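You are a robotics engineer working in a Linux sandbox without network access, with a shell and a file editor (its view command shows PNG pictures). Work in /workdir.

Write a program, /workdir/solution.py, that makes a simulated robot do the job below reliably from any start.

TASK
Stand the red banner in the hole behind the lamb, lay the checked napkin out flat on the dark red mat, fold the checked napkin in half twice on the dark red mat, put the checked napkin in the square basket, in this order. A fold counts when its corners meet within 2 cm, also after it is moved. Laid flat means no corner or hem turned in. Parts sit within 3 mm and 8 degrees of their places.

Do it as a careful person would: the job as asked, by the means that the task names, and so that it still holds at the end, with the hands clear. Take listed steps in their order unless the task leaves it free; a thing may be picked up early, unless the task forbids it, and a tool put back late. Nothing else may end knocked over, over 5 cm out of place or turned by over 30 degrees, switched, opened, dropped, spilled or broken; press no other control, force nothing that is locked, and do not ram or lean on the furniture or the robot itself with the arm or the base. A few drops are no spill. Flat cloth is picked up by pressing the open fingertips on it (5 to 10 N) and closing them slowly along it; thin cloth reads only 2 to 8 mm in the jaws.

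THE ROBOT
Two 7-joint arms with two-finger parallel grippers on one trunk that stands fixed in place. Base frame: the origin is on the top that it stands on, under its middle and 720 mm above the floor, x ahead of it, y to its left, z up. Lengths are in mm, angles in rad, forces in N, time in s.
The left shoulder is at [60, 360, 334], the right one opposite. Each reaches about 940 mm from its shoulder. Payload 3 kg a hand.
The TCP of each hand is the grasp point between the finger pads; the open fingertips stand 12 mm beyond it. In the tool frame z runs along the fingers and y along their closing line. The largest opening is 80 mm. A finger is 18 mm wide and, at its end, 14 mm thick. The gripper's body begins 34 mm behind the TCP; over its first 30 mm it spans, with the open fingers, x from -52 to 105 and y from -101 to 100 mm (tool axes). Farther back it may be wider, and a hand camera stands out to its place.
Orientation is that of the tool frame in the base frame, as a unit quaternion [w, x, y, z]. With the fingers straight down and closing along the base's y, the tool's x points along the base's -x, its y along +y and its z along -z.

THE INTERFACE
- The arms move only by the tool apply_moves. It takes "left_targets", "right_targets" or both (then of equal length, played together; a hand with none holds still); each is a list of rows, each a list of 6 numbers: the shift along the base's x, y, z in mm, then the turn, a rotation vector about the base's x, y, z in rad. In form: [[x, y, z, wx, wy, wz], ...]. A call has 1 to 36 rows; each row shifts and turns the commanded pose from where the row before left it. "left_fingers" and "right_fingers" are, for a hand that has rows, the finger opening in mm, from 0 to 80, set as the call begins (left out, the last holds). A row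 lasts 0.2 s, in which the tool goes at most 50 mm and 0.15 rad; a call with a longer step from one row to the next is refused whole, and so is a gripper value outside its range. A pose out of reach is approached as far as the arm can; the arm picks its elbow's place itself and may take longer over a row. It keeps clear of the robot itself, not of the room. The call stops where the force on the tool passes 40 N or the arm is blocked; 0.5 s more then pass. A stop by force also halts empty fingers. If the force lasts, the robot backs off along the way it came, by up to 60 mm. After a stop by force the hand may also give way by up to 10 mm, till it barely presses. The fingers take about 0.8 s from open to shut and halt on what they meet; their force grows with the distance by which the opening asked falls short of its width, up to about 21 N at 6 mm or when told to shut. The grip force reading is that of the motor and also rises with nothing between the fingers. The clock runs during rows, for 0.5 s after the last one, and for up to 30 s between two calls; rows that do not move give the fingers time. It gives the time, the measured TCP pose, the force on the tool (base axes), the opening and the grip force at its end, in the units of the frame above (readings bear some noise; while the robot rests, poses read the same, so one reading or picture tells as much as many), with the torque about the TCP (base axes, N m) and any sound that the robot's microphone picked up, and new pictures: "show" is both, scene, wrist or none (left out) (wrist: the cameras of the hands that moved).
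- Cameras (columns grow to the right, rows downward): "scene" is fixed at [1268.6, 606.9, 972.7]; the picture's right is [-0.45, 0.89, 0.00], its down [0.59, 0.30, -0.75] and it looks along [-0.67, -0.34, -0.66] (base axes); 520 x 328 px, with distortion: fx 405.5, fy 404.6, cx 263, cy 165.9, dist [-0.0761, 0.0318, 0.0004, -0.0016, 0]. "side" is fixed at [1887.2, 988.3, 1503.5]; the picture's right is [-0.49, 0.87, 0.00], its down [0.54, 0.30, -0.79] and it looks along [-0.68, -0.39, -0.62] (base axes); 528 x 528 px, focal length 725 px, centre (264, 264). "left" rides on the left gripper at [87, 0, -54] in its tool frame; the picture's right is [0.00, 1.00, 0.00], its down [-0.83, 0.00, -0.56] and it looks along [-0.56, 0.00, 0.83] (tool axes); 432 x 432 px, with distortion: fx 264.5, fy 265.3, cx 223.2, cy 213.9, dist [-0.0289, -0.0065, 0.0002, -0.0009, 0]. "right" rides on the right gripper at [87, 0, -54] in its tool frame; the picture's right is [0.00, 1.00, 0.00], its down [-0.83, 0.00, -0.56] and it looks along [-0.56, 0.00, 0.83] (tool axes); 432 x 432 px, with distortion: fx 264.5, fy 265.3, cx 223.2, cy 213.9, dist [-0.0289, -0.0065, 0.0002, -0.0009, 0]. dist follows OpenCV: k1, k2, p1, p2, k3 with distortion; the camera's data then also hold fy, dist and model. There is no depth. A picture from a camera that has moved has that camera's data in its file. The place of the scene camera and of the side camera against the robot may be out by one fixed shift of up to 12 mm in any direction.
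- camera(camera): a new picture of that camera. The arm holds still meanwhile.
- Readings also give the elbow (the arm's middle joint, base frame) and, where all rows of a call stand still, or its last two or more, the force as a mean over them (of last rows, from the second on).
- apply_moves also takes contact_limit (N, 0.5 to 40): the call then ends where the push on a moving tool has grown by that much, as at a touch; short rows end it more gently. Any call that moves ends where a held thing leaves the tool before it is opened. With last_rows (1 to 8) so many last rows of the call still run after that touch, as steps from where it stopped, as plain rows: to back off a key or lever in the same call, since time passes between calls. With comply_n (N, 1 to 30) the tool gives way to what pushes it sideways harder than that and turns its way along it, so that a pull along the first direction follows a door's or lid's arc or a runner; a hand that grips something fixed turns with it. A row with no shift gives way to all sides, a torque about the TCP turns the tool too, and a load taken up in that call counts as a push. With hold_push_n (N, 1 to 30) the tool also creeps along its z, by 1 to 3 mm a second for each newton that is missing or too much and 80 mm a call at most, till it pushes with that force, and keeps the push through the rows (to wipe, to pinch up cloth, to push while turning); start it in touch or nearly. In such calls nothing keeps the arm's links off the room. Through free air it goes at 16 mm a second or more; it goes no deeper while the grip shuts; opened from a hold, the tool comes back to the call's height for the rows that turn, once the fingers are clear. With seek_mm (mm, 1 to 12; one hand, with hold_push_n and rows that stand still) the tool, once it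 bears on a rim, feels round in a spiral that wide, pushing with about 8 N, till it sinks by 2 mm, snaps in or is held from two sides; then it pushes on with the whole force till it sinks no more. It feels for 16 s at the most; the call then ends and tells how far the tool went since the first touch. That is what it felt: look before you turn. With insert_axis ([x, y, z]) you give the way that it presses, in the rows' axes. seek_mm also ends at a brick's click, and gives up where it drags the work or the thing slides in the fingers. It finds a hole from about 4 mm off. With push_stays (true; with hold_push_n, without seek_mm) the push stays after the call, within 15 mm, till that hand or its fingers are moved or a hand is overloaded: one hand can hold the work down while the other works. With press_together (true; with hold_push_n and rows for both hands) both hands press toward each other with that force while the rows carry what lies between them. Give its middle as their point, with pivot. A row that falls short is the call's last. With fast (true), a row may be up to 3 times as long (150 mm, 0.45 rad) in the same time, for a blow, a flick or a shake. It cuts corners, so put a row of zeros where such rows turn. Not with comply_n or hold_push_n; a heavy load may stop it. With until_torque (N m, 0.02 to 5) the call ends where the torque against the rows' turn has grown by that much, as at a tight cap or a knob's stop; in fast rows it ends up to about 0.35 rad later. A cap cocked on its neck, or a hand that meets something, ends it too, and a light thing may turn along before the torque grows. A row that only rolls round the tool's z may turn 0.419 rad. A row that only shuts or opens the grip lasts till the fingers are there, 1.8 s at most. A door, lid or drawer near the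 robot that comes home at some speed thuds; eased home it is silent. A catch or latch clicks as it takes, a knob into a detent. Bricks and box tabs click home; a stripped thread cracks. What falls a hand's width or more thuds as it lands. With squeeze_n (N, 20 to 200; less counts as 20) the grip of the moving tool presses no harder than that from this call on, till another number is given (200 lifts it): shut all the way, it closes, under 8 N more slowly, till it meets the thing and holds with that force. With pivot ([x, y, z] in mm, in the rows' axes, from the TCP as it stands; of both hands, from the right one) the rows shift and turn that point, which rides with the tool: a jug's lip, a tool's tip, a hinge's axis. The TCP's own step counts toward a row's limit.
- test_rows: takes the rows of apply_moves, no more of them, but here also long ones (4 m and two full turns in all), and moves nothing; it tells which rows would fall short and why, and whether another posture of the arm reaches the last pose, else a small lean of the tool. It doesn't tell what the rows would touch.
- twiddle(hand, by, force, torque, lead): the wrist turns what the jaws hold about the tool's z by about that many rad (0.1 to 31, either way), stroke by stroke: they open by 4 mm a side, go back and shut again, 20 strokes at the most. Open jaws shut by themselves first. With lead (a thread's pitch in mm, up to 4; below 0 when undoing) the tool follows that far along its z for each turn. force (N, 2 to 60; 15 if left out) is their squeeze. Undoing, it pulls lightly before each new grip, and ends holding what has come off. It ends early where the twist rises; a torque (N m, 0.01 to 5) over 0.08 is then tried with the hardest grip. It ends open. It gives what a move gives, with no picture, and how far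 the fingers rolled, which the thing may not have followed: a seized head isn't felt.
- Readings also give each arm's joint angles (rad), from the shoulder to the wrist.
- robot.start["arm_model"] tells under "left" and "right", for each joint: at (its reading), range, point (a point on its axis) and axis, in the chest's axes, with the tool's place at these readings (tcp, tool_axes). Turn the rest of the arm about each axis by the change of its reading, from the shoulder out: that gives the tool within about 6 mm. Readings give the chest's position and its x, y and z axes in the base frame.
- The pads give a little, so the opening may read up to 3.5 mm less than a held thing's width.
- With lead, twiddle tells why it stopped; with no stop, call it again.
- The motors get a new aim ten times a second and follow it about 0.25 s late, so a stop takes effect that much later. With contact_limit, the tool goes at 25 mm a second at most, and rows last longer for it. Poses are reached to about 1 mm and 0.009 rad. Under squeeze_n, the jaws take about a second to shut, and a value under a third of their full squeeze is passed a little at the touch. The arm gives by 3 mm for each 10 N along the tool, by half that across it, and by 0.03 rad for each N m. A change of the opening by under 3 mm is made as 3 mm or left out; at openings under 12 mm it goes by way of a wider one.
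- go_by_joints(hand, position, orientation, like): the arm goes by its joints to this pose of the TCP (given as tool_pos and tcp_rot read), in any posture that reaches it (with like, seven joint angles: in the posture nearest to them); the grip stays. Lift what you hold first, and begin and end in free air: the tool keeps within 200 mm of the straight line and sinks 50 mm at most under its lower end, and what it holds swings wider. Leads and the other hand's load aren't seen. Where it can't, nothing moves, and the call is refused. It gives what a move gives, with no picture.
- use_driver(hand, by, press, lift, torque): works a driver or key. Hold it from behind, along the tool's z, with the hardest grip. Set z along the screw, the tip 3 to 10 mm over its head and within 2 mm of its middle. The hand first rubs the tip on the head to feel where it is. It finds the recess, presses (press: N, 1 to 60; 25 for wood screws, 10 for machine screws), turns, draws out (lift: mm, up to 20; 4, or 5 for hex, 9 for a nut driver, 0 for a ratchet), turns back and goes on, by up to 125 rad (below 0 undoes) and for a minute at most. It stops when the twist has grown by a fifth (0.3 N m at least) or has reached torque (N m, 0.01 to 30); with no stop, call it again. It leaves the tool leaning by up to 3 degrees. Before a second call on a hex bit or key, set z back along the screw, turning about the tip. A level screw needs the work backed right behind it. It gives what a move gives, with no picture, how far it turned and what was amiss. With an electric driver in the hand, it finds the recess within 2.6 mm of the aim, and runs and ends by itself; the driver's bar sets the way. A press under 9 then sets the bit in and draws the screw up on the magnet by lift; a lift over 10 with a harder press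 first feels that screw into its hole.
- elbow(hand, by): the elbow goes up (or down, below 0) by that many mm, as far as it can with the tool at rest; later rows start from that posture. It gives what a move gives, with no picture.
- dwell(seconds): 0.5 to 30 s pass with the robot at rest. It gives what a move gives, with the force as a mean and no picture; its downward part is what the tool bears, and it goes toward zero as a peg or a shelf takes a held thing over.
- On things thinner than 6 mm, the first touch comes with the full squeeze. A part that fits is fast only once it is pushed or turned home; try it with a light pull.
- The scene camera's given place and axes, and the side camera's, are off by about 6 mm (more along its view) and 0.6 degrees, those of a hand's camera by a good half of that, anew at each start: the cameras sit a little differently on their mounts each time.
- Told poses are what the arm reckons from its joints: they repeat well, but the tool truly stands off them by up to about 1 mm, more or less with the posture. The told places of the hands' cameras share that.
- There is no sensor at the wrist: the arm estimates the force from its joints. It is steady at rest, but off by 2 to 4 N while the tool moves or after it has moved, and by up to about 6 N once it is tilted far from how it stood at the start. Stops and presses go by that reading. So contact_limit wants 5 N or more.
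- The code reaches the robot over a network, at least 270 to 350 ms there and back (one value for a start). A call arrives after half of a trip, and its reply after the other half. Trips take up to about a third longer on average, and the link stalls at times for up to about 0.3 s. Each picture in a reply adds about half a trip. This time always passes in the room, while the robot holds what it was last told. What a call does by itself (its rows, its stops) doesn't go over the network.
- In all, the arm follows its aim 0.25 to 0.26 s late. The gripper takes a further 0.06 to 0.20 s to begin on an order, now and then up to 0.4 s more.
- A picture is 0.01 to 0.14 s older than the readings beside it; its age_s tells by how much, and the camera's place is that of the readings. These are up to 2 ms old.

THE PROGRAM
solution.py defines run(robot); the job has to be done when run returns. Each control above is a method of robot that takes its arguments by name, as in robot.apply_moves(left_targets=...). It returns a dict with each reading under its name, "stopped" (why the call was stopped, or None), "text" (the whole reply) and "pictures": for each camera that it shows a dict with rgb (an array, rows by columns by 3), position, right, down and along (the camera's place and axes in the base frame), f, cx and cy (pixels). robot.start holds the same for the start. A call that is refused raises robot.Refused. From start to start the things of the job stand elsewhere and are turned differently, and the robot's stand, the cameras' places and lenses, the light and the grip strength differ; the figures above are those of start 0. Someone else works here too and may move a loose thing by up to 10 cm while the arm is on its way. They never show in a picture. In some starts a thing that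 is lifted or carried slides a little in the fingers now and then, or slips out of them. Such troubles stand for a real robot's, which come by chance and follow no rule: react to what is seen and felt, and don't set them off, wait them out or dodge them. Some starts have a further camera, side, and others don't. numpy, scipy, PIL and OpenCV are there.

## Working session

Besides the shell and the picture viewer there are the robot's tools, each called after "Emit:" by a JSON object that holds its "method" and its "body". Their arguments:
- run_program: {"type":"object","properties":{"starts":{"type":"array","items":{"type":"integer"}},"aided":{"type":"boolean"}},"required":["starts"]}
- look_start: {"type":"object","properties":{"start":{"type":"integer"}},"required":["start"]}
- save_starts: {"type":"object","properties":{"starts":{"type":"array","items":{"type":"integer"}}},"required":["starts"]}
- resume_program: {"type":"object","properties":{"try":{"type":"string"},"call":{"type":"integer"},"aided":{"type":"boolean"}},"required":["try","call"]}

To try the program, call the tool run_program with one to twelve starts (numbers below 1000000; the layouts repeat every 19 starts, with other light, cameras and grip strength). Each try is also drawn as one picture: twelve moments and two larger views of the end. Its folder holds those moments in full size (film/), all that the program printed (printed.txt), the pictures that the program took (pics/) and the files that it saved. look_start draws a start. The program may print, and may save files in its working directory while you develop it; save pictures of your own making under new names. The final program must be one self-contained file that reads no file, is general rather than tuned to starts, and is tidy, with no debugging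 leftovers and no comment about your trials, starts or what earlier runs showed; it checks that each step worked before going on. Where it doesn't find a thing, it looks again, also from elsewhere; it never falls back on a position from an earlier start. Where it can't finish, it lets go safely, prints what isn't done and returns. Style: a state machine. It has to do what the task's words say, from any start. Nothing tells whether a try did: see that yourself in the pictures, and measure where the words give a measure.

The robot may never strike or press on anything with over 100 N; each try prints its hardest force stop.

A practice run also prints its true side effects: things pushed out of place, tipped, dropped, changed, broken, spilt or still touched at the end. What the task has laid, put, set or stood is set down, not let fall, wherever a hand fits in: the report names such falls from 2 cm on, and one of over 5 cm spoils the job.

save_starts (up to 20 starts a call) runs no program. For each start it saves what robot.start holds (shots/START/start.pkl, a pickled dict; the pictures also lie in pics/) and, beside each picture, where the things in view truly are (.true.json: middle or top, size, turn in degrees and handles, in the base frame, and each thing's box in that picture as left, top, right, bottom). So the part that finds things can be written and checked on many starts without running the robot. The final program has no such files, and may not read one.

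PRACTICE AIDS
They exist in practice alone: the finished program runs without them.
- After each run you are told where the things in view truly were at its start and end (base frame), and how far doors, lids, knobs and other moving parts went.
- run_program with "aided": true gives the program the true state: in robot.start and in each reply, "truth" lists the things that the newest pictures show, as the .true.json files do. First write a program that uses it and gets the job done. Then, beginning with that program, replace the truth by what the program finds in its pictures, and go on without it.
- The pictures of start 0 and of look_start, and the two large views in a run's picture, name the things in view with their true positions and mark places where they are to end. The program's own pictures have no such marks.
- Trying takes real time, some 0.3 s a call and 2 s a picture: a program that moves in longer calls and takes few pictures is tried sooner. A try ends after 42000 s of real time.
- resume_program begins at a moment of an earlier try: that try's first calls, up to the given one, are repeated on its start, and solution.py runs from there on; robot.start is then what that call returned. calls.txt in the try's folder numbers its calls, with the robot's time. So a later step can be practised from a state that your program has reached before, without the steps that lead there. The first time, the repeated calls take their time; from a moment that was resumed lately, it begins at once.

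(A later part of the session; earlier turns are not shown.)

```bash
cd /workdir && cat src/a_core.py
```

```text
"""Stand the banner behind the lamb, spread the napkin, fold it twice and put it in the basket.

A state machine: each state looks, acts, checks the outcome and names the next state.
All looking is done with the left hand's camera. Lengths are in mm, angles in degrees.
"""
from contextlib import suppress
from itertools import combinations, permutations

import cv2
import numpy as np
from scipy import ndimage
from scipy.spatial.transform import Rotation

LEFT, RIGHT = 'left', 'right'
BOTH = (LEFT, RIGHT)
UP = np.array([0.0, 0.0, 1.0])

# The robot
SHOULDER = {LEFT: np.array([60.0, 360.0]), RIGHT: np.array([60.0, -360.0])}
MIN_REACH, MAX_REACH = 300.0, 780.0       # from under the shoulder, with the fingers down
CAMERA_IN_TOOL = np.array([87.0, 0.0, -54.0])
CAMERA_TILT = 34.0                        # between the camera's view and the fingers
PADS_IN_TOOL = np.array([1.2, 0.0, 1.7])  # midway between the open pads' outlines
PADS_APART, FINGER_WIDTH, FINGERTIP = 89.0, 18.0, 12.0
REST = {LEFT: np.array([520.0, 300.0, 320.0]), RIGHT: np.array([520.0, -480.0, 300.0])}
RUNWAY, RUNWAY_START = 45.0, np.array([330.0, -240.0])   # the longest line that both hands reach side by side
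TRAVEL_Z = 200.0                          # the fingers clear everything on the table

# The things
MAT_SIZE, MAT_TOP = (520.0, 600.0), 4.0
BASKET_SIDE, BASKET_WALL, BASKET_RIM, BASKET_FLOOR = 220.0, 7.0, 30.0, 5.0
HOLE_RADIUS, HOLE_TOP, HOLE_DEPTH = 4.6, 22.0, 17.0
POLE_RADIUS, POLE_LENGTH = 4.0, 131.0     # from the foot to the middle of the ball
BALL_RADIUS, BALL_HEIGHT = 5.0, 138.0
CROSS_OUT, CROSS_HEIGHT = 20.0, 111.0     # the flag's cross, out from under the ball
BLOCK_TOP, BLOCK_LEAN = 24.0, 3.5         # in its block the banner leans toward its flag
GRIP_BELOW_BALL, POLE_PITCH = 18.0, 20.0  # how the hand holds the pole
NAPKIN_SIDE, CLOTH = 300.0, 1.3
CORNERS_MEET = 20.0
CHECKS = 20.0                             # a blue and a white stripe


class Setback(Exception):
    """A step did not work as planned; the state machine decides how to go on."""


class Slipped(Setback):
    """The robot stopped because something left the fingers."""


# ---------------------------------------------------------------- geometry

def norm(v):
    return float(np.linalg.norm(v))


def unit(v):
    return np.asarray(v, float) / max(norm(v), 1e-9)


def at(p, z):
    """The point above or below p at height z."""
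    return np.array([p[0], p[1], z], float)


def heading(angle):
    return np.array([np.cos(np.radians(angle)), np.sin(np.radians(angle))])


def bearing(v):
    return float(np.degrees(np.arctan2(v[1], v[0])))


def nearest_turn(angle, near, period=360.0):
    return (angle - near + period / 2) % period - period / 2 + near


def angle_between(a, b):
    return float(np.degrees(np.arccos(np.clip(unit(a) @ unit(b), -1, 1))))


def resample(path, step):
    """Points along a path, a step apart."""
    run = np.r_[0, np.cumsum(np.linalg.norm(np.diff(path, axis=0), axis=1))]
    return np.stack([np.interp(np.arange(0, run[-1], step), run, c) for c in path.T], 1)


def turn_onto(a, b):
    """The smallest rotation that takes direction a to direction b."""
    axis = unit(np.cross(a, b))
    return Rotation.from_rotvec(axis * np.radians(angle_between(a, b))).as_matrix()


def tool(yaw=0.0, pitch=0.0):
    """Fingers down and closing across the yaw's heading; pitch leans the wrist along it."""
    turn = Rotation.from_euler('ZY', [yaw, pitch], degrees=True).as_matrix()
    return turn @ np.diag([-1.0, 1.0, -1.0])


def easy_yaw(hand, place):
    """The middle of the yaws that a hand can take over a place."""
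    return bearing(place[:2] - SHOULDER[hand]) + (-45 if hand == LEFT else 45)


def reach(hand, place):
    return norm(place[:2] - SHOULDER[hand])


def within_reach(hand, place, least=MIN_REACH + 20, most=np.inf):
    """The nearest place that lies between those distances from a hand's shoulder."""
    return SHOULDER[hand] + np.clip(reach(hand, place), least, most) * unit(place[:2] - SHOULDER[hand])


def can_press(hand, place):
    """Close to its shoulder an arm does not press steadily."""
    return 460 < reach(hand, place) < MAX_REACH


# ---------------------------------------------------------------- arms

class Arms:
    """Moves the hands through absolute poses and keeps the latest readings."""

    MAX_ROWS, MAX_TURN = 36, 0.13

    def __init__(self, robot):
        self.robot = robot
        self.reply = robot.start
        self.aim = {}
        self.forget_aims(BOTH)

    def forget_aims(self, hands):
        self.aim.update({h: (self.position(h), self.rotation(h)) for h in hands})

    def position(self, hand):
        return np.array(self.reply[hand + '_tool_pos'], float)

    def rotation(self, hand):
        w, x, y, z = self.reply[hand + '_tcp_rot']
        return Rotation.from_quat([x, y, z, w]).as_matrix()

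    def opening(self, hand):
        return float(self.reply[hand + '_gripper_width'])

    def holds(self, hand):
        return 1.2 < self.opening(hand) < 12

    def send(self, rows, fingers=None, **options):
        """One call of rows for each hand; raises Setback if it ends early."""
        for hand in rows:
            options[hand + '_targets'] = [[float(x) for x in row] for row in rows[hand]]
            if fingers is not None:
                options[hand + '_fingers'] = float(fingers)
        try:
            self.reply = self.robot.apply_moves(**options)
        except self.robot.Refused as refusal:
            self.forget_aims(rows)
            raise Setback(f'a move was refused: {refusal}') from None
        if self.reply['stopped']:
            self.forget_aims(rows)
            kind = Slipped if 'left the tool' in self.reply['stopped'] else Setback
            raise kind(self.reply['stopped'].split(';')[0])

    def follow(self, paths, step=45.0, fingers=None, picture=False, slack=12.0):
        """Lead each hand through its (position, rotation) waypoints; None keeps the last one.

        step is the length of a row: one number, or one for each waypoint.
        """
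        aim = {h: self.aim[h] for h in paths}
        rows = {h: [] for h in paths}
        legs = list(zip(*paths.values()))
        for leg, length in zip(legs, np.broadcast_to(step, len(legs))):
            change = {}
            for hand, (p, r) in zip(paths, leg):
                p0, r0 = aim[hand]
                aim[hand] = (p0 if p is None else np.array(p, float), r0 if r is None else r)
                turn = Rotation.from_matrix(aim[hand][1] @ r0.T).as_rotvec()
                change[hand] = np.r_[aim[hand][0] - p0, turn]
            need = max(max(norm(c[:3]) / length, norm(c[3:]) / self.MAX_TURN) for c in change.values())
            count = max(1, int(np.ceil(need)))
            for hand in paths:
                rows[hand] += [change[hand] / count] * count
        total = len(next(iter(rows.values())))
        for first in range(0, total, self.MAX_ROWS):
            last = first + self.MAX_ROWS
            options = {'show': 'wrist'} if picture and last >= total else {}
            self.send({h: r[first:last] for h, r in rows.items()}, None if first else fingers, **options)
        self.aim.update(aim)
        for hand, (p, r) in aim.items():
            askew = Rotation.from_matrix(r @ self.rotation(hand).T).magnitude()
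            if norm(p - self.position(hand)) > slack or askew > 0.1:
                self.forget_aims(paths)
                raise Setback(f'the {hand} hand fell short of its aim')

    def go(self, hand, position=None, rotation=None, **options):
        self.follow({hand: [(position, rotation)]}, **options)

    def shift(self, shifts, **options):
        self.follow({h: [(self.aim[h][0] + d, None)] for h, d in shifts.items()}, **options)

    def rise(self, hands, z, **options):
        """Bring those of the hands that are lower up to z."""
        low = [h for h in hands if self.aim[h][0][2] < z - 1]
        if low:
            self.follow({h: [(at(self.aim[h][0], np.clip(45, self.aim[h][0][2], z)), None),
                             (at(within_reach(h, self.aim[h][0]), z), None)] for h in low}, **options)

    def lower_until_touch(self, hands, depth, force=7):
        """Lower the hands slowly until they meet something; returns how far they went."""
        aim, top = dict(self.aim), self.position(hands[0])[2]
        with suppress(Setback):
            self.send({h: [-depth / 30 * np.r_[UP, 0, 0, 0]] * 30 for h in hands}, contact_limit=force)
        self.aim.update({h: (at(aim[h][0], self.position(h)[2]), aim[h][1]) for h in hands})
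        return top - self.position(hands[0])[2]

    def travel(self, hand, position, rotation, **options):
        """Go to a pose over the top of everything on the table, turning the way the wrist can."""
        poses = self.aim[hand], (position, rotation)
        here, there = (p if p[2] > TRAVEL_Z else at(within_reach(hand, p), TRAVEL_Z) for p, _ in poses)
        yaws = [nearest_turn(bearing(r[:, 1]) - 90, easy_yaw(hand, p)) for p, r in poses]
        midway = [((here + there) / 2, tool(np.mean(yaws)))] if np.ptp(yaws) > 150 else []
        self.follow({hand: [(here, None), *midway, (there, rotation), (position, None), (None, None)]}, **options)

    def untwist(self, hand):
        """Bring an arm that has begun to wind itself up back to its plain posture."""
        joints = self.reply[hand + '_joint angles']
        if abs(joints[2]) > 0.58 or abs(joints[6] + np.pi / 4) > 2.7:
            with suppress(Setback):
                self.rise([hand], 300)
            plain = np.multiply(self.robot.start[hand + '_joint angles'], (0, 1, 0, 1, 0, 1, 0))
            with suppress(self.robot.Refused):
                self.reply = self.robot.go_by_joints(hand=hand, position=REST[hand].tolist(),
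                                                     orientation=[0, 0, 1, 0], like=plain.tolist())
            self.forget_aims([hand])

    def set_fingers(self, hands, opening):
        with suppress(Slipped):
            self.send({h: [np.zeros(6)] for h in hands}, opening)

    def move_jaws(self, shifts, opening):
        """Bring the fingers to an opening in steps while each hand shifts, so that one fingertip can stand still."""
        now = max(self.opening(h) for h in shifts)
        steps = max(1, int(abs(opening - now) / 11.5))
        for width in np.linspace(now, opening, steps + 1)[1:]:
            with suppress(Slipped):
                self.follow({h: [(self.aim[h][0] + d / steps, None), (None, None)] for h, d in shifts.items()},
                            fingers=width)


class Ridge:
    """Both hands, back to back, with a ridge of cloth between them; turn is the bearing from left to right."""

    def __init__(self, arms, length, turn, pitch, splay=0.0):
        self.arms, self.length, self.turn, self.pitch, self.splay = arms, length, turn, pitch, splay

    def _follow(self, stages, **options):
        self.arms.follow({hand: [(at(middle + side * (self.length / 2 + 1) * heading(turn), z),
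                                  tool(turn + yaw, self.pitch)) for middle, z, turn in stages]
                          for hand, side, yaw in ((LEFT, -1, self.splay), (RIGHT, 1, 180 - self.splay))}, **options)

    def lead(self, origin, facing, waypoints, **options):
        """Lead the ridge's middle through waypoints: how far from the origin toward facing, and how high."""
        self._follow([(origin + ahead * heading(facing), z, self.turn) for ahead, z in waypoints], **options)

    def swing(self, place, z, turn, **options):
        """Carry the ridge to a place and turn it on the way, keeping its length."""
        middle = np.mean([self.arms.aim[hand][0][:2] for hand in BOTH], 0)
        stages = zip(np.linspace(middle, place, 5)[1:], np.linspace(self.turn, turn, 5)[1:])
        self.turn = turn
        self._follow([(point, z, turn) for point, turn in stages] + [(place, z, turn)] * 4, **options)
```

```bash
cd /workdir && sed -n 1,340p src/d_job.py
```

```text
# ---------------------------------------------------------------- the job

class Job:
    """The state machine. Each state is a method that returns the next state, or None at the end."""

    STEPS = ('stand the banner in the hole behind the lamb', 'lay the napkin out flat on the mat',
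             'fold the napkin in half', 'fold the napkin in half again', 'put the napkin in the basket')
    CHECKPOINTS = ('survey', 'seek_hole', 'check_banner', 'inspect_napkin', 'check_corners', 'check_basket')
    VISITS = {'survey': 3, 'inspect_napkin': 16, 'check_corners': 16, 'nip_corners': 8, 'inspect_basket': 12,
              'check_basket': 10}

    def __init__(self, robot):
        self.arms = Arms(robot)
        self.white = np.ones(3)               # the table's colour in this light
        self.mount_error = np.zeros((2, 3))   # the camera's shift and tilt on the hand
        self.mat = self.basket = self.home = self.napkin = None
        self.hole = self.block = self.ball = self.flag = self.over_block = None
        self.trailing = 0.0                   # the bearing of the napkin's side that was last dragged open
        self.gap = 0.0                        # between the folded napkin's corners
        self.steps_done = 0
        self.given_up = False
        self.history = ['start']

    def run(self):
        self.given_up = not self.work_from(self.survey)
        if self.given_up and self.home:
            self.history.clear()
            self.work_from(self.check_basket)
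        with suppress(Setback):
            self.arms.travel(LEFT, REST[LEFT], tool())
        undone = list(self.STEPS[self.steps_done:])
        undone += ["make the napkin's corners meet"] * (self.gap > CORNERS_MEET)
        undone += ['put the basket back in its place'] * self.basket_is_away()
        print('\n'.join(f'Not done: {step}.' for step in undone) or 'The job is done.')

    def work_from(self, state):
        """Run the states to their end, or return False. After a setback, go back to the latest checkpoint."""
        checkpoint, setbacks = state, 0
        while state:
            name = state.__name__
            self.history.append(name)
            if self.history.count(name) > self.VISITS.get(name, 6) or setbacks > 3:
                print(f'Giving up: {name} does not succeed.')
                self.let_go()
                return False
            if name in self.CHECKPOINTS:
                checkpoint = state
            try:
                state, setbacks = state(), 0
            except Setback as setback:
                print(f'{name}: {setback}')
                self.let_go()
                state, setbacks = checkpoint, setbacks + 1
        return True

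    def let_go(self):
        """Set down what the hands hold, the banner in its block, and take them clear."""
        arms = self.arms
        holding = list(filter(arms.holds, BOTH))
        if holding and self.over_block:
            with suppress(Setback):
                arms.travel(LEFT, *self.over_block)
        height = min((arms.position(hand)[2] for hand in holding), default=0)
        if height > 30:
            arms.lower_until_touch(holding, height - 24)
        for opening, height in ((30, 90), (80, TRAVEL_Z)):
            with suppress(Setback):
                arms.set_fingers(BOTH, opening)
            with suppress(Setback):
                arms.rise(BOTH, height)
        for hand in BOTH:
            arms.untwist(hand)

    # ---- looking

    def view(self):
        return View(self.arms.reply, self.white, self.mount_error)

    def look_from(self, camera, yaw, pitch):
        rotation, fingers = tool(yaw, pitch), None if self.arms.holds(LEFT) else 80
        self.arms.travel(LEFT, camera - rotation @ CAMERA_IN_TOOL, rotation, fingers=fingers, picture=True)
        return self.view()

    def look_down(self, place, height, yaw=0.0, pitch=CAMERA_TILT):
        return self.look_from(at(place, height), yaw, pitch)

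    def search(self, what, find, first=None):
        """Look over the table from one place after another until find succeeds."""
        middle = -150.0 if self.mat is None else self.mat.centre[1]
        places = [(x, middle + y) for x, y in ((440, 480), (540, 380), (420, 250), (420, 60), (400, 600))]
        for place in ([] if first is None else [within_reach(LEFT, first, 0, 520)]) + places:
            found = find(self.look_down(place, 520))
            if found is not None:
                return found
        raise Setback(f'{what} is not to be seen')

    def rest_right_arm(self):
        if norm(self.arms.aim[RIGHT][0] - REST[RIGHT]) > 20:
            self.arms.travel(RIGHT, REST[RIGHT], tool())
        for hand in BOTH:
            self.arms.untwist(hand)

    def survey(self):
        """Learn the light, the mat's place and how the camera sits on the hand."""
        self.rest_right_arm()
        self.white = np.ones(3)
        self.white = self.search('the table', table_colour)
        mat = find_mat(self.view()) or self.search('the mat', find_mat)
        place = np.array([mat.centre[0], mat.corners()[:, 1].max() - MAT_SIZE[1] / 2])
        for aside in (80, 20, -40):
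            error = find_mount_error(self.look_down(place + (-20, aside), 220))
            if error is not None:
                self.mount_error[0] += error
                break
        else:
            raise Setback('the finger pads do not show against the mat')
        for height in (520, 570):
            self.mat = find_mat(self.look_down(place + (0, 40), height))
            if self.mat and np.abs(self.mat.size - MAT_SIZE).max() < 40:
                return self.seek_hole
            place = self.mat.centre if self.mat else place
        raise Setback('the mat does not show whole')

    # ---- the banner

    def outward(self, place):
        return bearing(place[:2] - SHOULDER[LEFT])

    def locate_upright_banner(self, place):
        """The ball and the flag's bearing of a banner that stands at about this place, or None."""
        views = []
        for turn in (20, -50, -90, 55):
            yaw = self.outward(place) + turn + 8 * self.history[:-1].count(self.history[-1])
            views.append(self.look_from(at(place[:2] - 90 * heading(yaw), CROSS_HEIGHT + 180), yaw, 15))
            ball = find_ball(views, place)
            flag = None if ball is None else find_flag(views, ball)
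            if flag is not None:
                return ball, flag
        return None

    def notice_block(self):
        block = find_block(self.view())
        if block is not None:
            self.block = block

    def seek_hole(self):
        """Find the lamb from above, then the hole behind it from nearer by."""
        lamb = self.search('the lamb', find_lamb)
        self.notice_block()
        yaw = self.outward(lamb)
        for turn, out in ((0, 50), (-40, 90), (30, 20)):
            self.hole = find_hole(self.look_down(lamb + out * heading(yaw), 295, yaw + turn))
            if self.hole is not None:
                return self.plant_banner if self.arms.holds(LEFT) else self.seek_banner
        raise Setback('the hole behind the lamb is not to be seen')

    def seek_banner(self):
        """Find the banner in its block, and which way its flag points."""
        if self.block is None:
            self.block = self.search("the banner's block", find_block)
        found = self.locate_upright_banner(self.block)
        if found is None:
            raise Setback('the banner does not stand in its block')
        self.ball, self.flag = found
        return self.take_banner

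    def take_banner(self):
        """Grip the pole just under its ball, the flag between the fingers, and draw it out."""
        arms = self.arms
        yaw = nearest_turn(self.flag, self.outward(self.ball) - 45, 180)
        axis = unit(at(np.tan(np.radians(BLOCK_LEAN)) * heading(self.flag), 1))
        rotation = turn_onto(UP, axis) @ tool(yaw, POLE_PITCH)
        arms.travel(LEFT, self.ball + 40 * axis, rotation, fingers=44, picture=True)
        view = self.view()
        spots = yellow_spots(view, self.ball, self.ball[2], 6)
        if not spots:
            raise Setback('the banner is no longer where it was')
        ball = view.on_level(spots[0], self.ball[2])
        arms.follow({LEFT: [(ball - GRIP_BELOW_BALL * axis, None), (None, None)]}, step=15, picture=True)
        view = self.view()
        seen = find_held_ball(view)
        if seen is None or norm(seen - view.pixel(ball)) > 25:
            raise Setback('the banner is not between the fingers')
        arms.set_fingers([LEFT], 0)
        if not 5 < arms.opening(LEFT) < 12:
            raise Setback('the fingers did not close on the pole')
        self.over_block = arms.aim[LEFT][0] + 60 * UP, rotation
        arms.shift({LEFT: 60 * axis}, step=10)
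        return self.plant_banner

    def plant_banner(self):
        """Bring the pole's foot over the hole by sight and lower it until it bears."""
        arms = self.arms
        rotation = tool(self.outward(self.hole) - 8 * self.history[:-1].count('plant_banner'), POLE_PITCH)
        hover = at(self.hole, HOLE_TOP + POLE_LENGTH - GRIP_BELOW_BALL + 42)
        arms.follow({LEFT: [(hover + 6 * UP, rotation), (hover, None), (None, None)]}, step=30, picture=True)
        for _ in range(6):
            view = self.view()
            pole, hole = find_held_pole(view), find_hole(view)
            if pole is None or hole is None:
                return self.seek_hole
            self.hole = hole
            foot, axis = pole
            if angle_between(axis, UP) > 3 or norm((hole - foot)[:2]) > 8:
                turn = turn_onto(axis, UP)
                arms.follow({LEFT: [(hole + 42 * UP + turn @ (view.tool_position - foot), turn @ view.tool_rotation),
                                    (None, None)]}, step=15, picture=True)
                continue
            arms.shift({LEFT: hole + 5 * UP - foot}, step=10)
            sunk = arms.lower_until_touch([LEFT], HOLE_DEPTH + 9) - 5
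            if sunk > HOLE_DEPTH - 6:
                arms.shift({LEFT: 2 * UP})
                arms.set_fingers([LEFT], 44)
                self.over_block = None
                arms.shift({LEFT: 60 * UP}, step=15)
                return self.check_banner
            arms.follow({LEFT: [(view.tool_position, None), (None, None)]}, step=10, picture=True)
        raise Setback('the pole does not go into the hole')

    def check_banner(self):
        """See that the banner's ball stands straight over the hole."""
        found = self.locate_upright_banner(self.hole)
        if found is None or angle_between(found[0] - self.hole + HOLE_DEPTH * UP, UP) > 8:
            raise Setback('the banner does not stand in the hole')
        self.steps_done = 1
        return self.inspect_napkin

    # ---- the napkin

    def locate_napkin(self):
        def from_afar(view):
            return find_napkin(view, [self.mat], MAT_TOP, 440, 2)

        napkin = self.napkin
        for attempt in range(4):
            if napkin is None:
                napkin = self.search('the napkin', from_afar)
            place, size = (napkin.box.centre, norm(napkin.box.size)) if isinstance(napkin, Napkin) else napkin
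            height = np.clip(0.9 * size + 60 * attempt, 290, 480)
            view = self.look_down(within_reach(LEFT, place - (25 * attempt, 0), 0, 660), height, 0, 18)
            napkin = find_napkin(view, [self.mat, self.basket], MAT_TOP + CLOTH)
            if napkin and napkin.whole and norm(napkin.box.centre - place) < 90:
                self.napkin = napkin
                return napkin
        raise Setback('the napkin does not show whole')

    def level_camera(self):
        """Look at the napkin again with the hand turned half round; it truly lies midway between the two sights."""
        first = self.napkin
        second = find_napkin(self.look_from(first.view.origin, -180, 18), [self.mat], MAT_TOP + CLOTH)
        if second and second.whole and norm(second.box.centre - first.box.centre) < 20:
            seen, reverse = (at(centroid(napkin.outline), MAT_TOP) for napkin in (first, second))
            self.mount_error[1] = find_mount_tilt(first.view, seen, (seen + reverse) / 2)

    def work_place(self, aside=-30):
        """Where on the mat both arms reach well, about that far to the left."""
        x, y = self.mat.centre
        return np.array([np.clip(465, x - 62, x + 62), np.clip(aside, y - 110, y + 110)])

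    def inspect_napkin(self):
        """Tell from the napkin's outline what it needs next."""
        self.rest_right_arm()
        napkin = self.locate_napkin()
        if self.mat.holds(napkin.outline) and not self.mount_error[1].any():
            self.level_camera()
            napkin = self.locate_napkin()
        self.steps_done, reached = 1, self.steps_done
        if not self.mat.holds(napkin.outline, 60):
            fetch = self.history.count('fetch_napkin') < 2 and not self.basket
            return self.fetch_napkin if fetch else self.shake_out_napkin
        last, hem = self.history[-2], napkin.side(self.trailing + 180)
        if last == 'spread_napkin' and napkin.share > 0.78 and hem.in_reach():
            if hem.bend > 13 or max(napkin.slack(hem.facing)) > 12:
                return self.smooth_napkin
        if napkin.share > 0.92 and napkin.bluntest_corner().blunt < 28:
            if last in ('spread_napkin', 'smooth_napkin'):
                return self.tidy_top_corner
            if last == 'tidy_top_corner' and napkin.bluntest_corner().blunt > 9:
                return self.tidy_blunt_corner
        if self.mat.holds(napkin.outline):
            if napkin.is_flat():
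                self.steps_done = 2
                return self.fold_once
            if reached >= 2 and napkin.is_folded(1):
                self.steps_done = 3
                return self.fold_again
            if reached >= 3 and napkin.is_folded(2):
                self.steps_done = 4
                return self.nip_corners
        if napkin.best_hem(self.trailing) and self.history[-6:].count('spread_napkin') < 3:
            return self.spread_napkin
        if napkin.diagonal() and self.history[-2:].count('open_napkin') == 0:
            return self.open_napkin
        return self.shake_out_napkin

    def press(self, poses, opening, level=MAT_TOP + CLOTH, depth=2.0):
        """Set the open fingertips on cloth whose top lies at that level; the arm gives by depth."""
        arms, paths, touch = self.arms, {}, {}
        for hand, (place, rotation) in poses.items():
            if norm(arms.aim[hand][0] - at(place, 50)) > 120:
                arms.travel(hand, at(place, TRAVEL_Z), rotation, fingers=opening)
        hover = {hand: [(at(place, level + 45), rotation)] * 3 for hand, (place, rotation) in poses.items()}
        arms.follow(hover, fingers=opening)
        arms.forget_aims(poses)
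        for hand, (place, rotation) in poses.items():
            lowest = min(rotation[2] @ (side * FINGER_WIDTH / 2, 0, FINGERTIP) for side in (-1, 1))
            z = touch[hand] = level + 0.3 - lowest
            paths[hand] = [(at(place, z + above), rotation) for above in (8, 3, -depth, -depth)]
        try:
            arms.follow(paths, step=[16, 2.5, 0.8, 1])
        except Setback:
            if any(norm(arms.position(h) - at(poses[h][0], touch[h])) > 3 for h in poses):
                raise

    def pinch(self, poses, opening, level=MAT_TOP + CLOTH, depth=2.0):
        """Press the open fingertips on the cloth and shut them along it."""
        arms = self.arms
        self.press(poses, opening, level, depth)
        tremor = [[0.02 * (-1) ** i, 0, 0, 0, 0, 0] for i in range(6)]
        try:
            arms.send({h: tremor for h in poses}, 0)
        except Setback:
            arms.set_fingers(poses, 0)

    def check_holding(self, hands):
        for hand in hands:
            if not self.arms.holds(hand):
                raise Setback(f'the {hand} hand holds no cloth')

    def pinch_ridge(self, grips, opening):
        """Pinch up a ridge between two grips and lift it a little; over a short ridge the wrists lean apart."""
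        grips = deal(grips)
        across = grips[RIGHT][0] - grips[LEFT][0]
        pitch = np.interp(norm(across), (120, 215, 280), (-23, -16, 0))
        self.pinch({hand: (place, tool(nearest_turn(bearing(closing) + 90, bearing(across) + turn, 180), pitch))
                    for turn, (hand, (place, closing)) in zip((0, 180), grips.items())}, opening)
        self.arms.rise(BOTH, 34, step=8)
        self.check_holding(BOTH)
```

```bash
cd /workdir && sed -n 341,660p src/d_job.py
```

```text
        return Ridge(self.arms, norm(across), bearing(across), pitch)

    def ground(self, place):
        """The height of what the napkin lies on at a place."""
        if self.basket and self.basket.holds(place):
            return BASKET_FLOOR + MAT_TOP * self.mat.holds(self.basket.centre)
        return MAT_TOP * self.mat.holds(place, 20)

    def gather(self, hand, place, inward, pitch, opening):
        """Shut the fingers on a corner from both sides, just clear of the ground, which takes all its layers."""
        level = self.ground(place)
        clearance = 0.8 if level > MAT_TOP else 0.3 if can_press(hand, place) else 0.5
        for attempt in range(3):
            pose = place + 5 * attempt * heading(inward), tool(inward, pitch)
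            self.pinch({hand: pose}, min(opening + 8 * attempt, 80), level, 0.4 * attempt - clearance)
            if self.arms.opening(hand) > 1.45:
                break

    def fetch_napkin(self):
        """Draw the napkin onto the mat by one corner, low and straight at first, which opens the hems that trail."""
        arms, napkin = self.arms, self.napkin
        corner = napkin.corner_toward(heading(-45))
        place = corner.point + 38 * corner.ahead + 20 * corner.behind
        level = self.ground(place) + CLOTH
        self.pinch({LEFT: (place, tool(nearest_turn(bearing(corner.ahead) - 90, -30, 180)))}, 50, level)
        arms.rise([LEFT], 50, step=10)
        self.check_holding([LEFT])
        y = self.mat.centre[1]
        arms.follow({LEFT: [((680, y + 260, 70), None), ((660, y + 60, 60), tool(-10)), ((520, y - 50, 60), tool(-30)),
                            ((370, y - 90, 45), tool(-50)), ((380, y - 83, 22), None)]}, step=25)
        arms.set_fingers([LEFT], 30)
        self.napkin, self.trailing = (np.array([490, y + 15]), 450), 0
        return self.inspect_napkin

    def fingers_fit(self, corner):
        """Whether the open left hand can stand over a corner, clear of the basket's rim and the banner."""
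        place = corner.point + 30 * corner.inward
        tips = [place + a * corner.inward + b * left_of(corner.inward) for a in (-12, 12) for b in (-54, 0, 54)]
        on_rim = self.basket and any(self.basket.holds(t, 6) for t in tips) and not self.basket.holds(tips, -10)
        return not on_rim and MIN_REACH + 20 < reach(LEFT, place) < MAX_REACH and norm(place - self.hole[:2]) > 150

    def shake_out_napkin(self):
        """Let the napkin hang from one corner and lay it out lengthwise, which shows the opposite corner."""
        arms, napkin = self.arms, self.napkin
        corners = list(filter(self.fingers_fit, napkin.corners()))
        corners = corners or list(filter(self.fingers_fit, map(napkin.corner_toward, heading(np.arange(8) * 45).T)))
        if not corners:
            raise Setback('no corner of the napkin can be reached')
        corner = min(corners, key=lambda c: c.inward @ heading(self.trailing) - 2 * can_press(LEFT, c.point))
        self.trailing += 100
        place = corner.point + 34 * corner.inward
        yaw = nearest_turn(bearing(corner.inward), easy_yaw(LEFT, place), 180)
        if can_press(LEFT, place):
            self.pinch({LEFT: (place, tool(yaw))}, 40, self.ground(place) + CLOTH)
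        else:
            self.gather(LEFT, corner.point + 26 * corner.inward, yaw, 0, 80)
        arms.rise([LEFT], 50, step=10)
        self.check_holding([LEFT])
        y = max(-230, self.mat.centre[1] - 170)
        arms.follow({LEFT: [(at(place, 430), None), ((620, max(place[1], y + 280), 430), tool(-60)),
                            ((660, y + 580, 430), None), (None, None)]}, step=25)
        self.check_holding([LEFT])
        path = (660, 540, 380), (620, 300, 110), (570, 150, 45), (520, 0, 45), (523, 8, 24)
        arms.follow({LEFT: [((x, y + ahead, z), None) for x, ahead, z in path]}, step=25)
        arms.set_fingers([LEFT], 50)
        self.napkin, self.trailing = (np.array([560, y + 170]), 450), 80
        return self.inspect_napkin

    def open_napkin(self):
        """Hang the napkin from two opposite corners and lay it down as a triangle, which shows two hems."""
        ridge = self.pinch_ridge(self.napkin.diagonal(), 44)
        place = self.work_place()
        ridge.turn = -90
        self.lay_doubled(ridge, place - (70, 20), 0, 212)
        self.napkin, self.trailing = (place + (50, -20), 470), 180
        return self.inspect_napkin

    def spread_napkin(self):
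        """Hang the napkin from the two corners of one hem and draw it out over the mat."""
        arms, hem = self.arms, self.napkin.best_hem(self.trailing)
        ridge = self.pinch_ridge(hem.corner_grips(), 47)
        ridge.turn, facing = (-90, 0) if nearest_turn(hem.facing - ridge.turn, 0) > 0 else (0, -90)
        place = self.work_place(-100)
        ridge.lead(place, facing, [(-30, 200), (-170, 310), (-170, 310)], step=25)
        self.check_holding(BOTH)
        descent = (-170, 270), (-125, 225), (45, 75), (108, 36), (98, 25), (100, 20), (100, 16), (112, 16)
        ridge.lead(place, facing, descent, step=[20, 20, 20, 20, 4, 2, 0.8, 4])
        arms.move_jaws({h: at(38 * heading(facing), 0) for h in BOTH}, 66)
        arms.rise(BOTH, TRAVEL_Z, step=25)
        self.napkin, self.trailing = (place, 425), facing + 180
        return self.inspect_napkin

    def smooth_napkin(self):
        """Set a fingertip on each corner of the hem that was laid last, and draw the cloth taut."""
        facing = self.trailing + 180
        hem, slack = self.napkin.side(facing), self.napkin.slack(facing)
        outward = heading(self.napkin.box.facing(facing))
        strokes = [self.mat.nearest(corner.point + (length + 10) * outward + apart * hem.along, -10) - corner.point
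                   for corner, length, apart in zip((hem.first, hem.second), slack, (-6, 6))]
        grips = deal([(*grip, stroke) for grip, stroke in zip(hem.corner_grips(-12), strokes)])
        across = bearing(grips[RIGHT][0] - grips[LEFT][0])
        self.press({hand: (grips[hand][0], tool(across + turn)) for hand, turn in zip(BOTH, (0, 180))}, 30)
        self.arms.shift({hand: at(grips[hand][2], 0) for hand in BOTH}, step=2)
        self.arms.rise(BOTH, TRAVEL_Z, step=25)
        return self.inspect_napkin

    def flatten(self, corner):
        """Brush a corner outward, pinch a pleat just behind its tip and draw it out again; that bends the tip down."""
        arms, outward = self.arms, at(-corner.inward, 0)
        hand = min(BOTH, key=lambda hand: abs(reach(hand, corner.ideal) - 600))
        if hand == RIGHT:
            arms.travel(LEFT, REST[LEFT], tool())
        place = corner.ideal + 72 * corner.inward
        yaw = nearest_turn(bearing(outward) + 90, easy_yaw(hand, place), 180)
        self.press({hand: (place, tool(yaw))}, 40, depth=-3)
        arms.shift({hand: 45 * outward}, step=4)
        arms.shift({hand: -5 * UP}, step=0.8)
        arms.move_jaws({hand: -18.5 * outward}, 3)
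        arms.move_jaws({hand: 22.5 * outward}, 48)
        arms.rise([hand], TRAVEL_Z, step=25)

    def tidy_top_corner(self):
        """The corner that the folds bring to the top has nothing to weigh it down, so it must not curl up."""
        self.flatten(self.napkin.side(90).second)
        return self.inspect_napkin

    def tidy_blunt_corner(self):
        """Open a corner that is turned in."""
        self.flatten(self.napkin.bluntest_corner())
        return self.inspect_napkin

    def lay_doubled(self, ridge, start, facing, drop=150.0):
        """Lift a ridge till both halves hang free, and lay them down together from start on."""
        self.arms.rise(BOTH, drop + 20, step=18)
        ridge.swing(start, drop + 20, nearest_turn(facing + 90, -45, 180), step=20)
        self.check_holding(BOTH)
        descent = drop * np.array([(0.07, 1.03), (0.47, 0.88), (0.8, 0.67), (1.1, 0.39)])
        ridge.lead(start, facing, [*descent, (drop + 45, 30), (drop + 65, 24), (drop + 75, 22)], step=[14] * 6 + [4])
        self.arms.move_jaws({h: at(10 * heading(facing), 0) for h in BOTH}, 28)
        self.arms.rise(BOTH, TRAVEL_Z, step=25)

    def fold_once(self):
        """Lift the napkin by the middles of two opposite hems and lay it down doubled."""
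        ridge = self.pinch_ridge(self.napkin.halving_grips(), 44)
        place = self.work_place()
        self.lay_doubled(ridge, place + (0, 145), -90)
        self.napkin, self.trailing = (place, 410), 90
        return self.inspect_napkin

    def fold_again(self):
        """Lift the strip by the middles of its long sides and lay it down doubled."""
        hems = self.napkin.side(90)
        grip, _ = hems.middle_grip(4, 1)
        opposite = grip + 124 * left_of(hems.along) + 3 * hems.along
        ridge = self.pinch_ridge([(grip, hems.along), (opposite, hems.along)], 46)
        start = self.mat.nearest(RUNWAY_START, -45)
        self.lay_doubled(ridge, start, RUNWAY)
        self.napkin, self.trailing = (start + 160 * heading(RUNWAY), 220), RUNWAY + 135
        return self.inspect_napkin

    def look_at_corners(self):
        """The outline of the four stacked corners from close by, and the bearing along which they point."""
        course = self.napkin.box.facing(RUNWAY) + 135
        place = self.napkin.corner_toward(heading(course)).point
        view = self.look_from(at(place, 150), course + 180, 20)
        close = find_napkin(view, [self.mat, self.basket], self.ground(place) + 2 * CLOTH, 120, 0.5)
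        if close is None or norm(close.nose(course, 10)[0] - place) > 35:
            raise Setback("the napkin's corners are not where they were")
        return close, course

    def gather_corners(self, inset):
        """Shut the left hand on the four corners, that far in from their tips, and lift them just off the ground."""
        close, course = self.look_at_corners()
        middle, width = close.nose(course, inset + FINGER_WIDTH / 2)
        half = np.clip(width + 12, 30 + 2 * inset, 78) / 2
        pads = [middle + FINGER_WIDTH / 2 * heading(course) + half * heading(course + turn) for turn in (90, -90)]
        if self.basket and self.basket.holds(middle):
            pads = [self.basket.nearest(pad, -26) for pad in pads]
        place, across = np.mean(pads, 0), pads[0] - pads[1]
        self.gather(LEFT, place, bearing(across) + 90, 5, norm(across))
        self.arms.shift({LEFT: 4 * UP}, step=2)
        return place

    def release_corners(self):
        self.arms.set_fingers([LEFT], 44)
        self.arms.rise([LEFT], 70, step=15)

    def nip_corners(self):
        """Push the four corners onto one another; once that has been done, only their very tips."""
        self.gather_corners(5 if self.history[-2] == 'check_corners' else 9)
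        self.release_corners()
        return self.check_corners

    def check_corners(self):
        """See whether the four corners meet, on the mat or in the basket."""
        self.rest_right_arm()
        if self.locate_napkin().is_packet():
            close, course = self.look_at_corners()
            self.gap = float(close.corner_gap(course))
            if self.gap > 0.65 * CORNERS_MEET and self.history[-4:].count('nip_corners') < 2:
                return self.nip_corners
        return self.inspect_basket

    # ---- the basket

    def locate_basket(self):
        self.rest_right_arm()
        self.basket = self.search('the basket', find_basket, self.basket and self.basket.centre - (40, 0))
        self.home = self.home or self.basket
        self.notice_block()
        return self.basket

    def basket_is_away(self):
        return self.home is not None and norm(self.basket.centre - self.home.centre) > 25

    def berth(self):
        """The place for the basket just beyond the napkin's crease, and the bearing that leads into it."""
        facing = self.napkin.box.facing(RUNWAY)
        return self.napkin.box.centre + (NAPKIN_SIDE / 4 + 32 + BASKET_SIDE / 2) * heading(facing), facing

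    def inspect_basket(self):
        """See how the basket stands to the folded napkin."""
        basket, napkin = self.locate_basket(), self.locate_napkin()
        if basket.holds(napkin.outline) or not napkin.is_packet():
            return self.check_basket
        goal, facing = self.berth()
        ready = norm(basket.centre - goal) < 25 and abs(basket.facing(facing) - facing) < 12
        return self.lay_in_basket if ready or basket.holds(napkin.box.centre, 70) else self.bring_basket

    def carry_basket(self, goal, facing):
        """Carry the basket by its far wall, just over the table and round the banner's block; facing is that wall's."""
        arms, start, home = self.arms, self.basket.centre, self.home

        def pose(centre, facing, level):
            grip = centre + (BASKET_SIDE - BASKET_WALL) / 2 * heading(facing)
            return at(grip, level + BASKET_RIM - 9), tool(facing - 90)

        stages = [(start, self.basket.facing(-22))]
        lane = max(self.block[0] + 170, 600)
        ends = np.clip([start[1], goal[1]], self.block[1] - 120, self.block[1] + 160)
        if np.ptp(ends) > 30:
            stages += [(np.array([lane, y]), home.yaw) for y in ends]
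        stages += [(goal + 20 * (goal[1] < ends[1] < ends[0] - 30), facing), (goal, facing)]
        levels = [MAT_TOP * self.mat.holds(centre, 20) for centre in (start, goal)]
        arms.travel(LEFT, *pose(*stages[0], levels[0] + 45), fingers=24)
        arms.go(LEFT, *pose(*stages[0], levels[0]), step=6)
        arms.set_fingers([LEFT], 0)
        if not 3 < arms.opening(LEFT) < 12:
            raise Setback("the fingers did not close on the basket's wall")
        try:
            arms.follow({LEFT: [pose(*stage, 36) for stage in stages]}, step=[4] + [18] * (len(stages) - 1))
            arms.lower_until_touch([LEFT], 35.5 - levels[1], force=14)
        finally:
            facing = bearing(arms.rotation(LEFT)[:, 1])
            centre = arms.position(LEFT)[:2] - BASKET_SIDE / 2 * heading(facing)
            self.basket = Box(centre + BASKET_SIDE / np.sqrt(2) * heading(facing + np.arange(45, 360, 90)).T)
        arms.set_fingers([LEFT], 20)
        arms.rise([LEFT], 80, step=15)

    def bring_basket(self):
        """Both hands cannot reach the basket where it stands, so bring it to the napkin."""
        goal, facing = self.berth()
        self.carry_basket(goal, facing - 90)
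        return self.inspect_basket

    def take_open_edge(self):
        """Gather both ends of the edge opposite the crease and lift the napkin by it."""
        arms, facing = self.arms, self.napkin.box.facing(RUNWAY)
        right = self.napkin.corner_toward(heading(facing - 135)).point + 14 * heading(facing + 45)
        left = self.gather_corners(9.5)
        arms.go(LEFT, at(left, self.ground(left) + 20), tool(facing - 75, -23))
        self.check_holding([LEFT])
        arms.travel(RIGHT, at(right + 40 * heading(facing - 90), 90), tool(facing + 45, -12))
        self.gather(RIGHT, right, facing + 45, -12, 56)
        arms.shift({RIGHT: 4 * UP})
        ridge = Ridge(arms, norm(right - left) - 5, bearing(right - left), -20, splay=25)
        ridge.lead((left + right) / 2, facing, [(0, 26), (0, 34)], step=5)
        self.check_holding(BOTH)
        ridge.lead((left + right) / 2, facing, [(20, 90), (80, 160), (140, 205)], step=12)
        self.check_holding(BOTH)
        return ridge

    def lay_in_basket(self):
        """Hanging from its open edge the napkin keeps its corners together; lay it in that way, crease first."""
        arms, basket = self.arms, self.basket
        ridge = self.take_open_edge()
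        facing = basket.facing(ridge.turn + 90)
        ridge.turn, ridge.length = facing - 90, ridge.length + 5
        floor = self.ground(basket.centre)
        descent = (75, 205), (80, 175), (80, 175), (70, 155), (20, 125), (-32, 85), (-57, 45), (-62, floor + 18)
        ridge.lead(basket.centre, facing, descent, step=[12, 12, 12, 8, 8, 8, 8, 3])
        arms.set_fingers([RIGHT], 24)
        arms.rise([RIGHT], 100)
        arms.shift({RIGHT: at(80 * heading(ridge.turn), 50)})
        arms.go(LEFT, at(arms.aim[LEFT][0], floor + 17), tool(facing - 45, 25))
        self.release_corners()
        self.napkin = (basket.centre, BASKET_SIDE)
        return self.check_corners

    def return_basket(self):
        """Put the basket back where it stood."""
        self.carry_basket(self.home.centre, self.home.yaw)
        return self.check_basket

    def check_basket(self):
        """See that the basket is back in its place with the folded napkin in it."""
        basket = self.locate_basket()
        if self.basket_is_away():
            return self.return_basket
        self.napkin = (basket.centre, BASKET_SIDE)
        napkin = self.locate_napkin()
        if napkin.is_packet() and basket.holds(napkin.outline, 10):
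            self.steps_done = 5
            return None
        return None if self.given_up else self.inspect_napkin


def run(robot):
    Job(robot).run()
```

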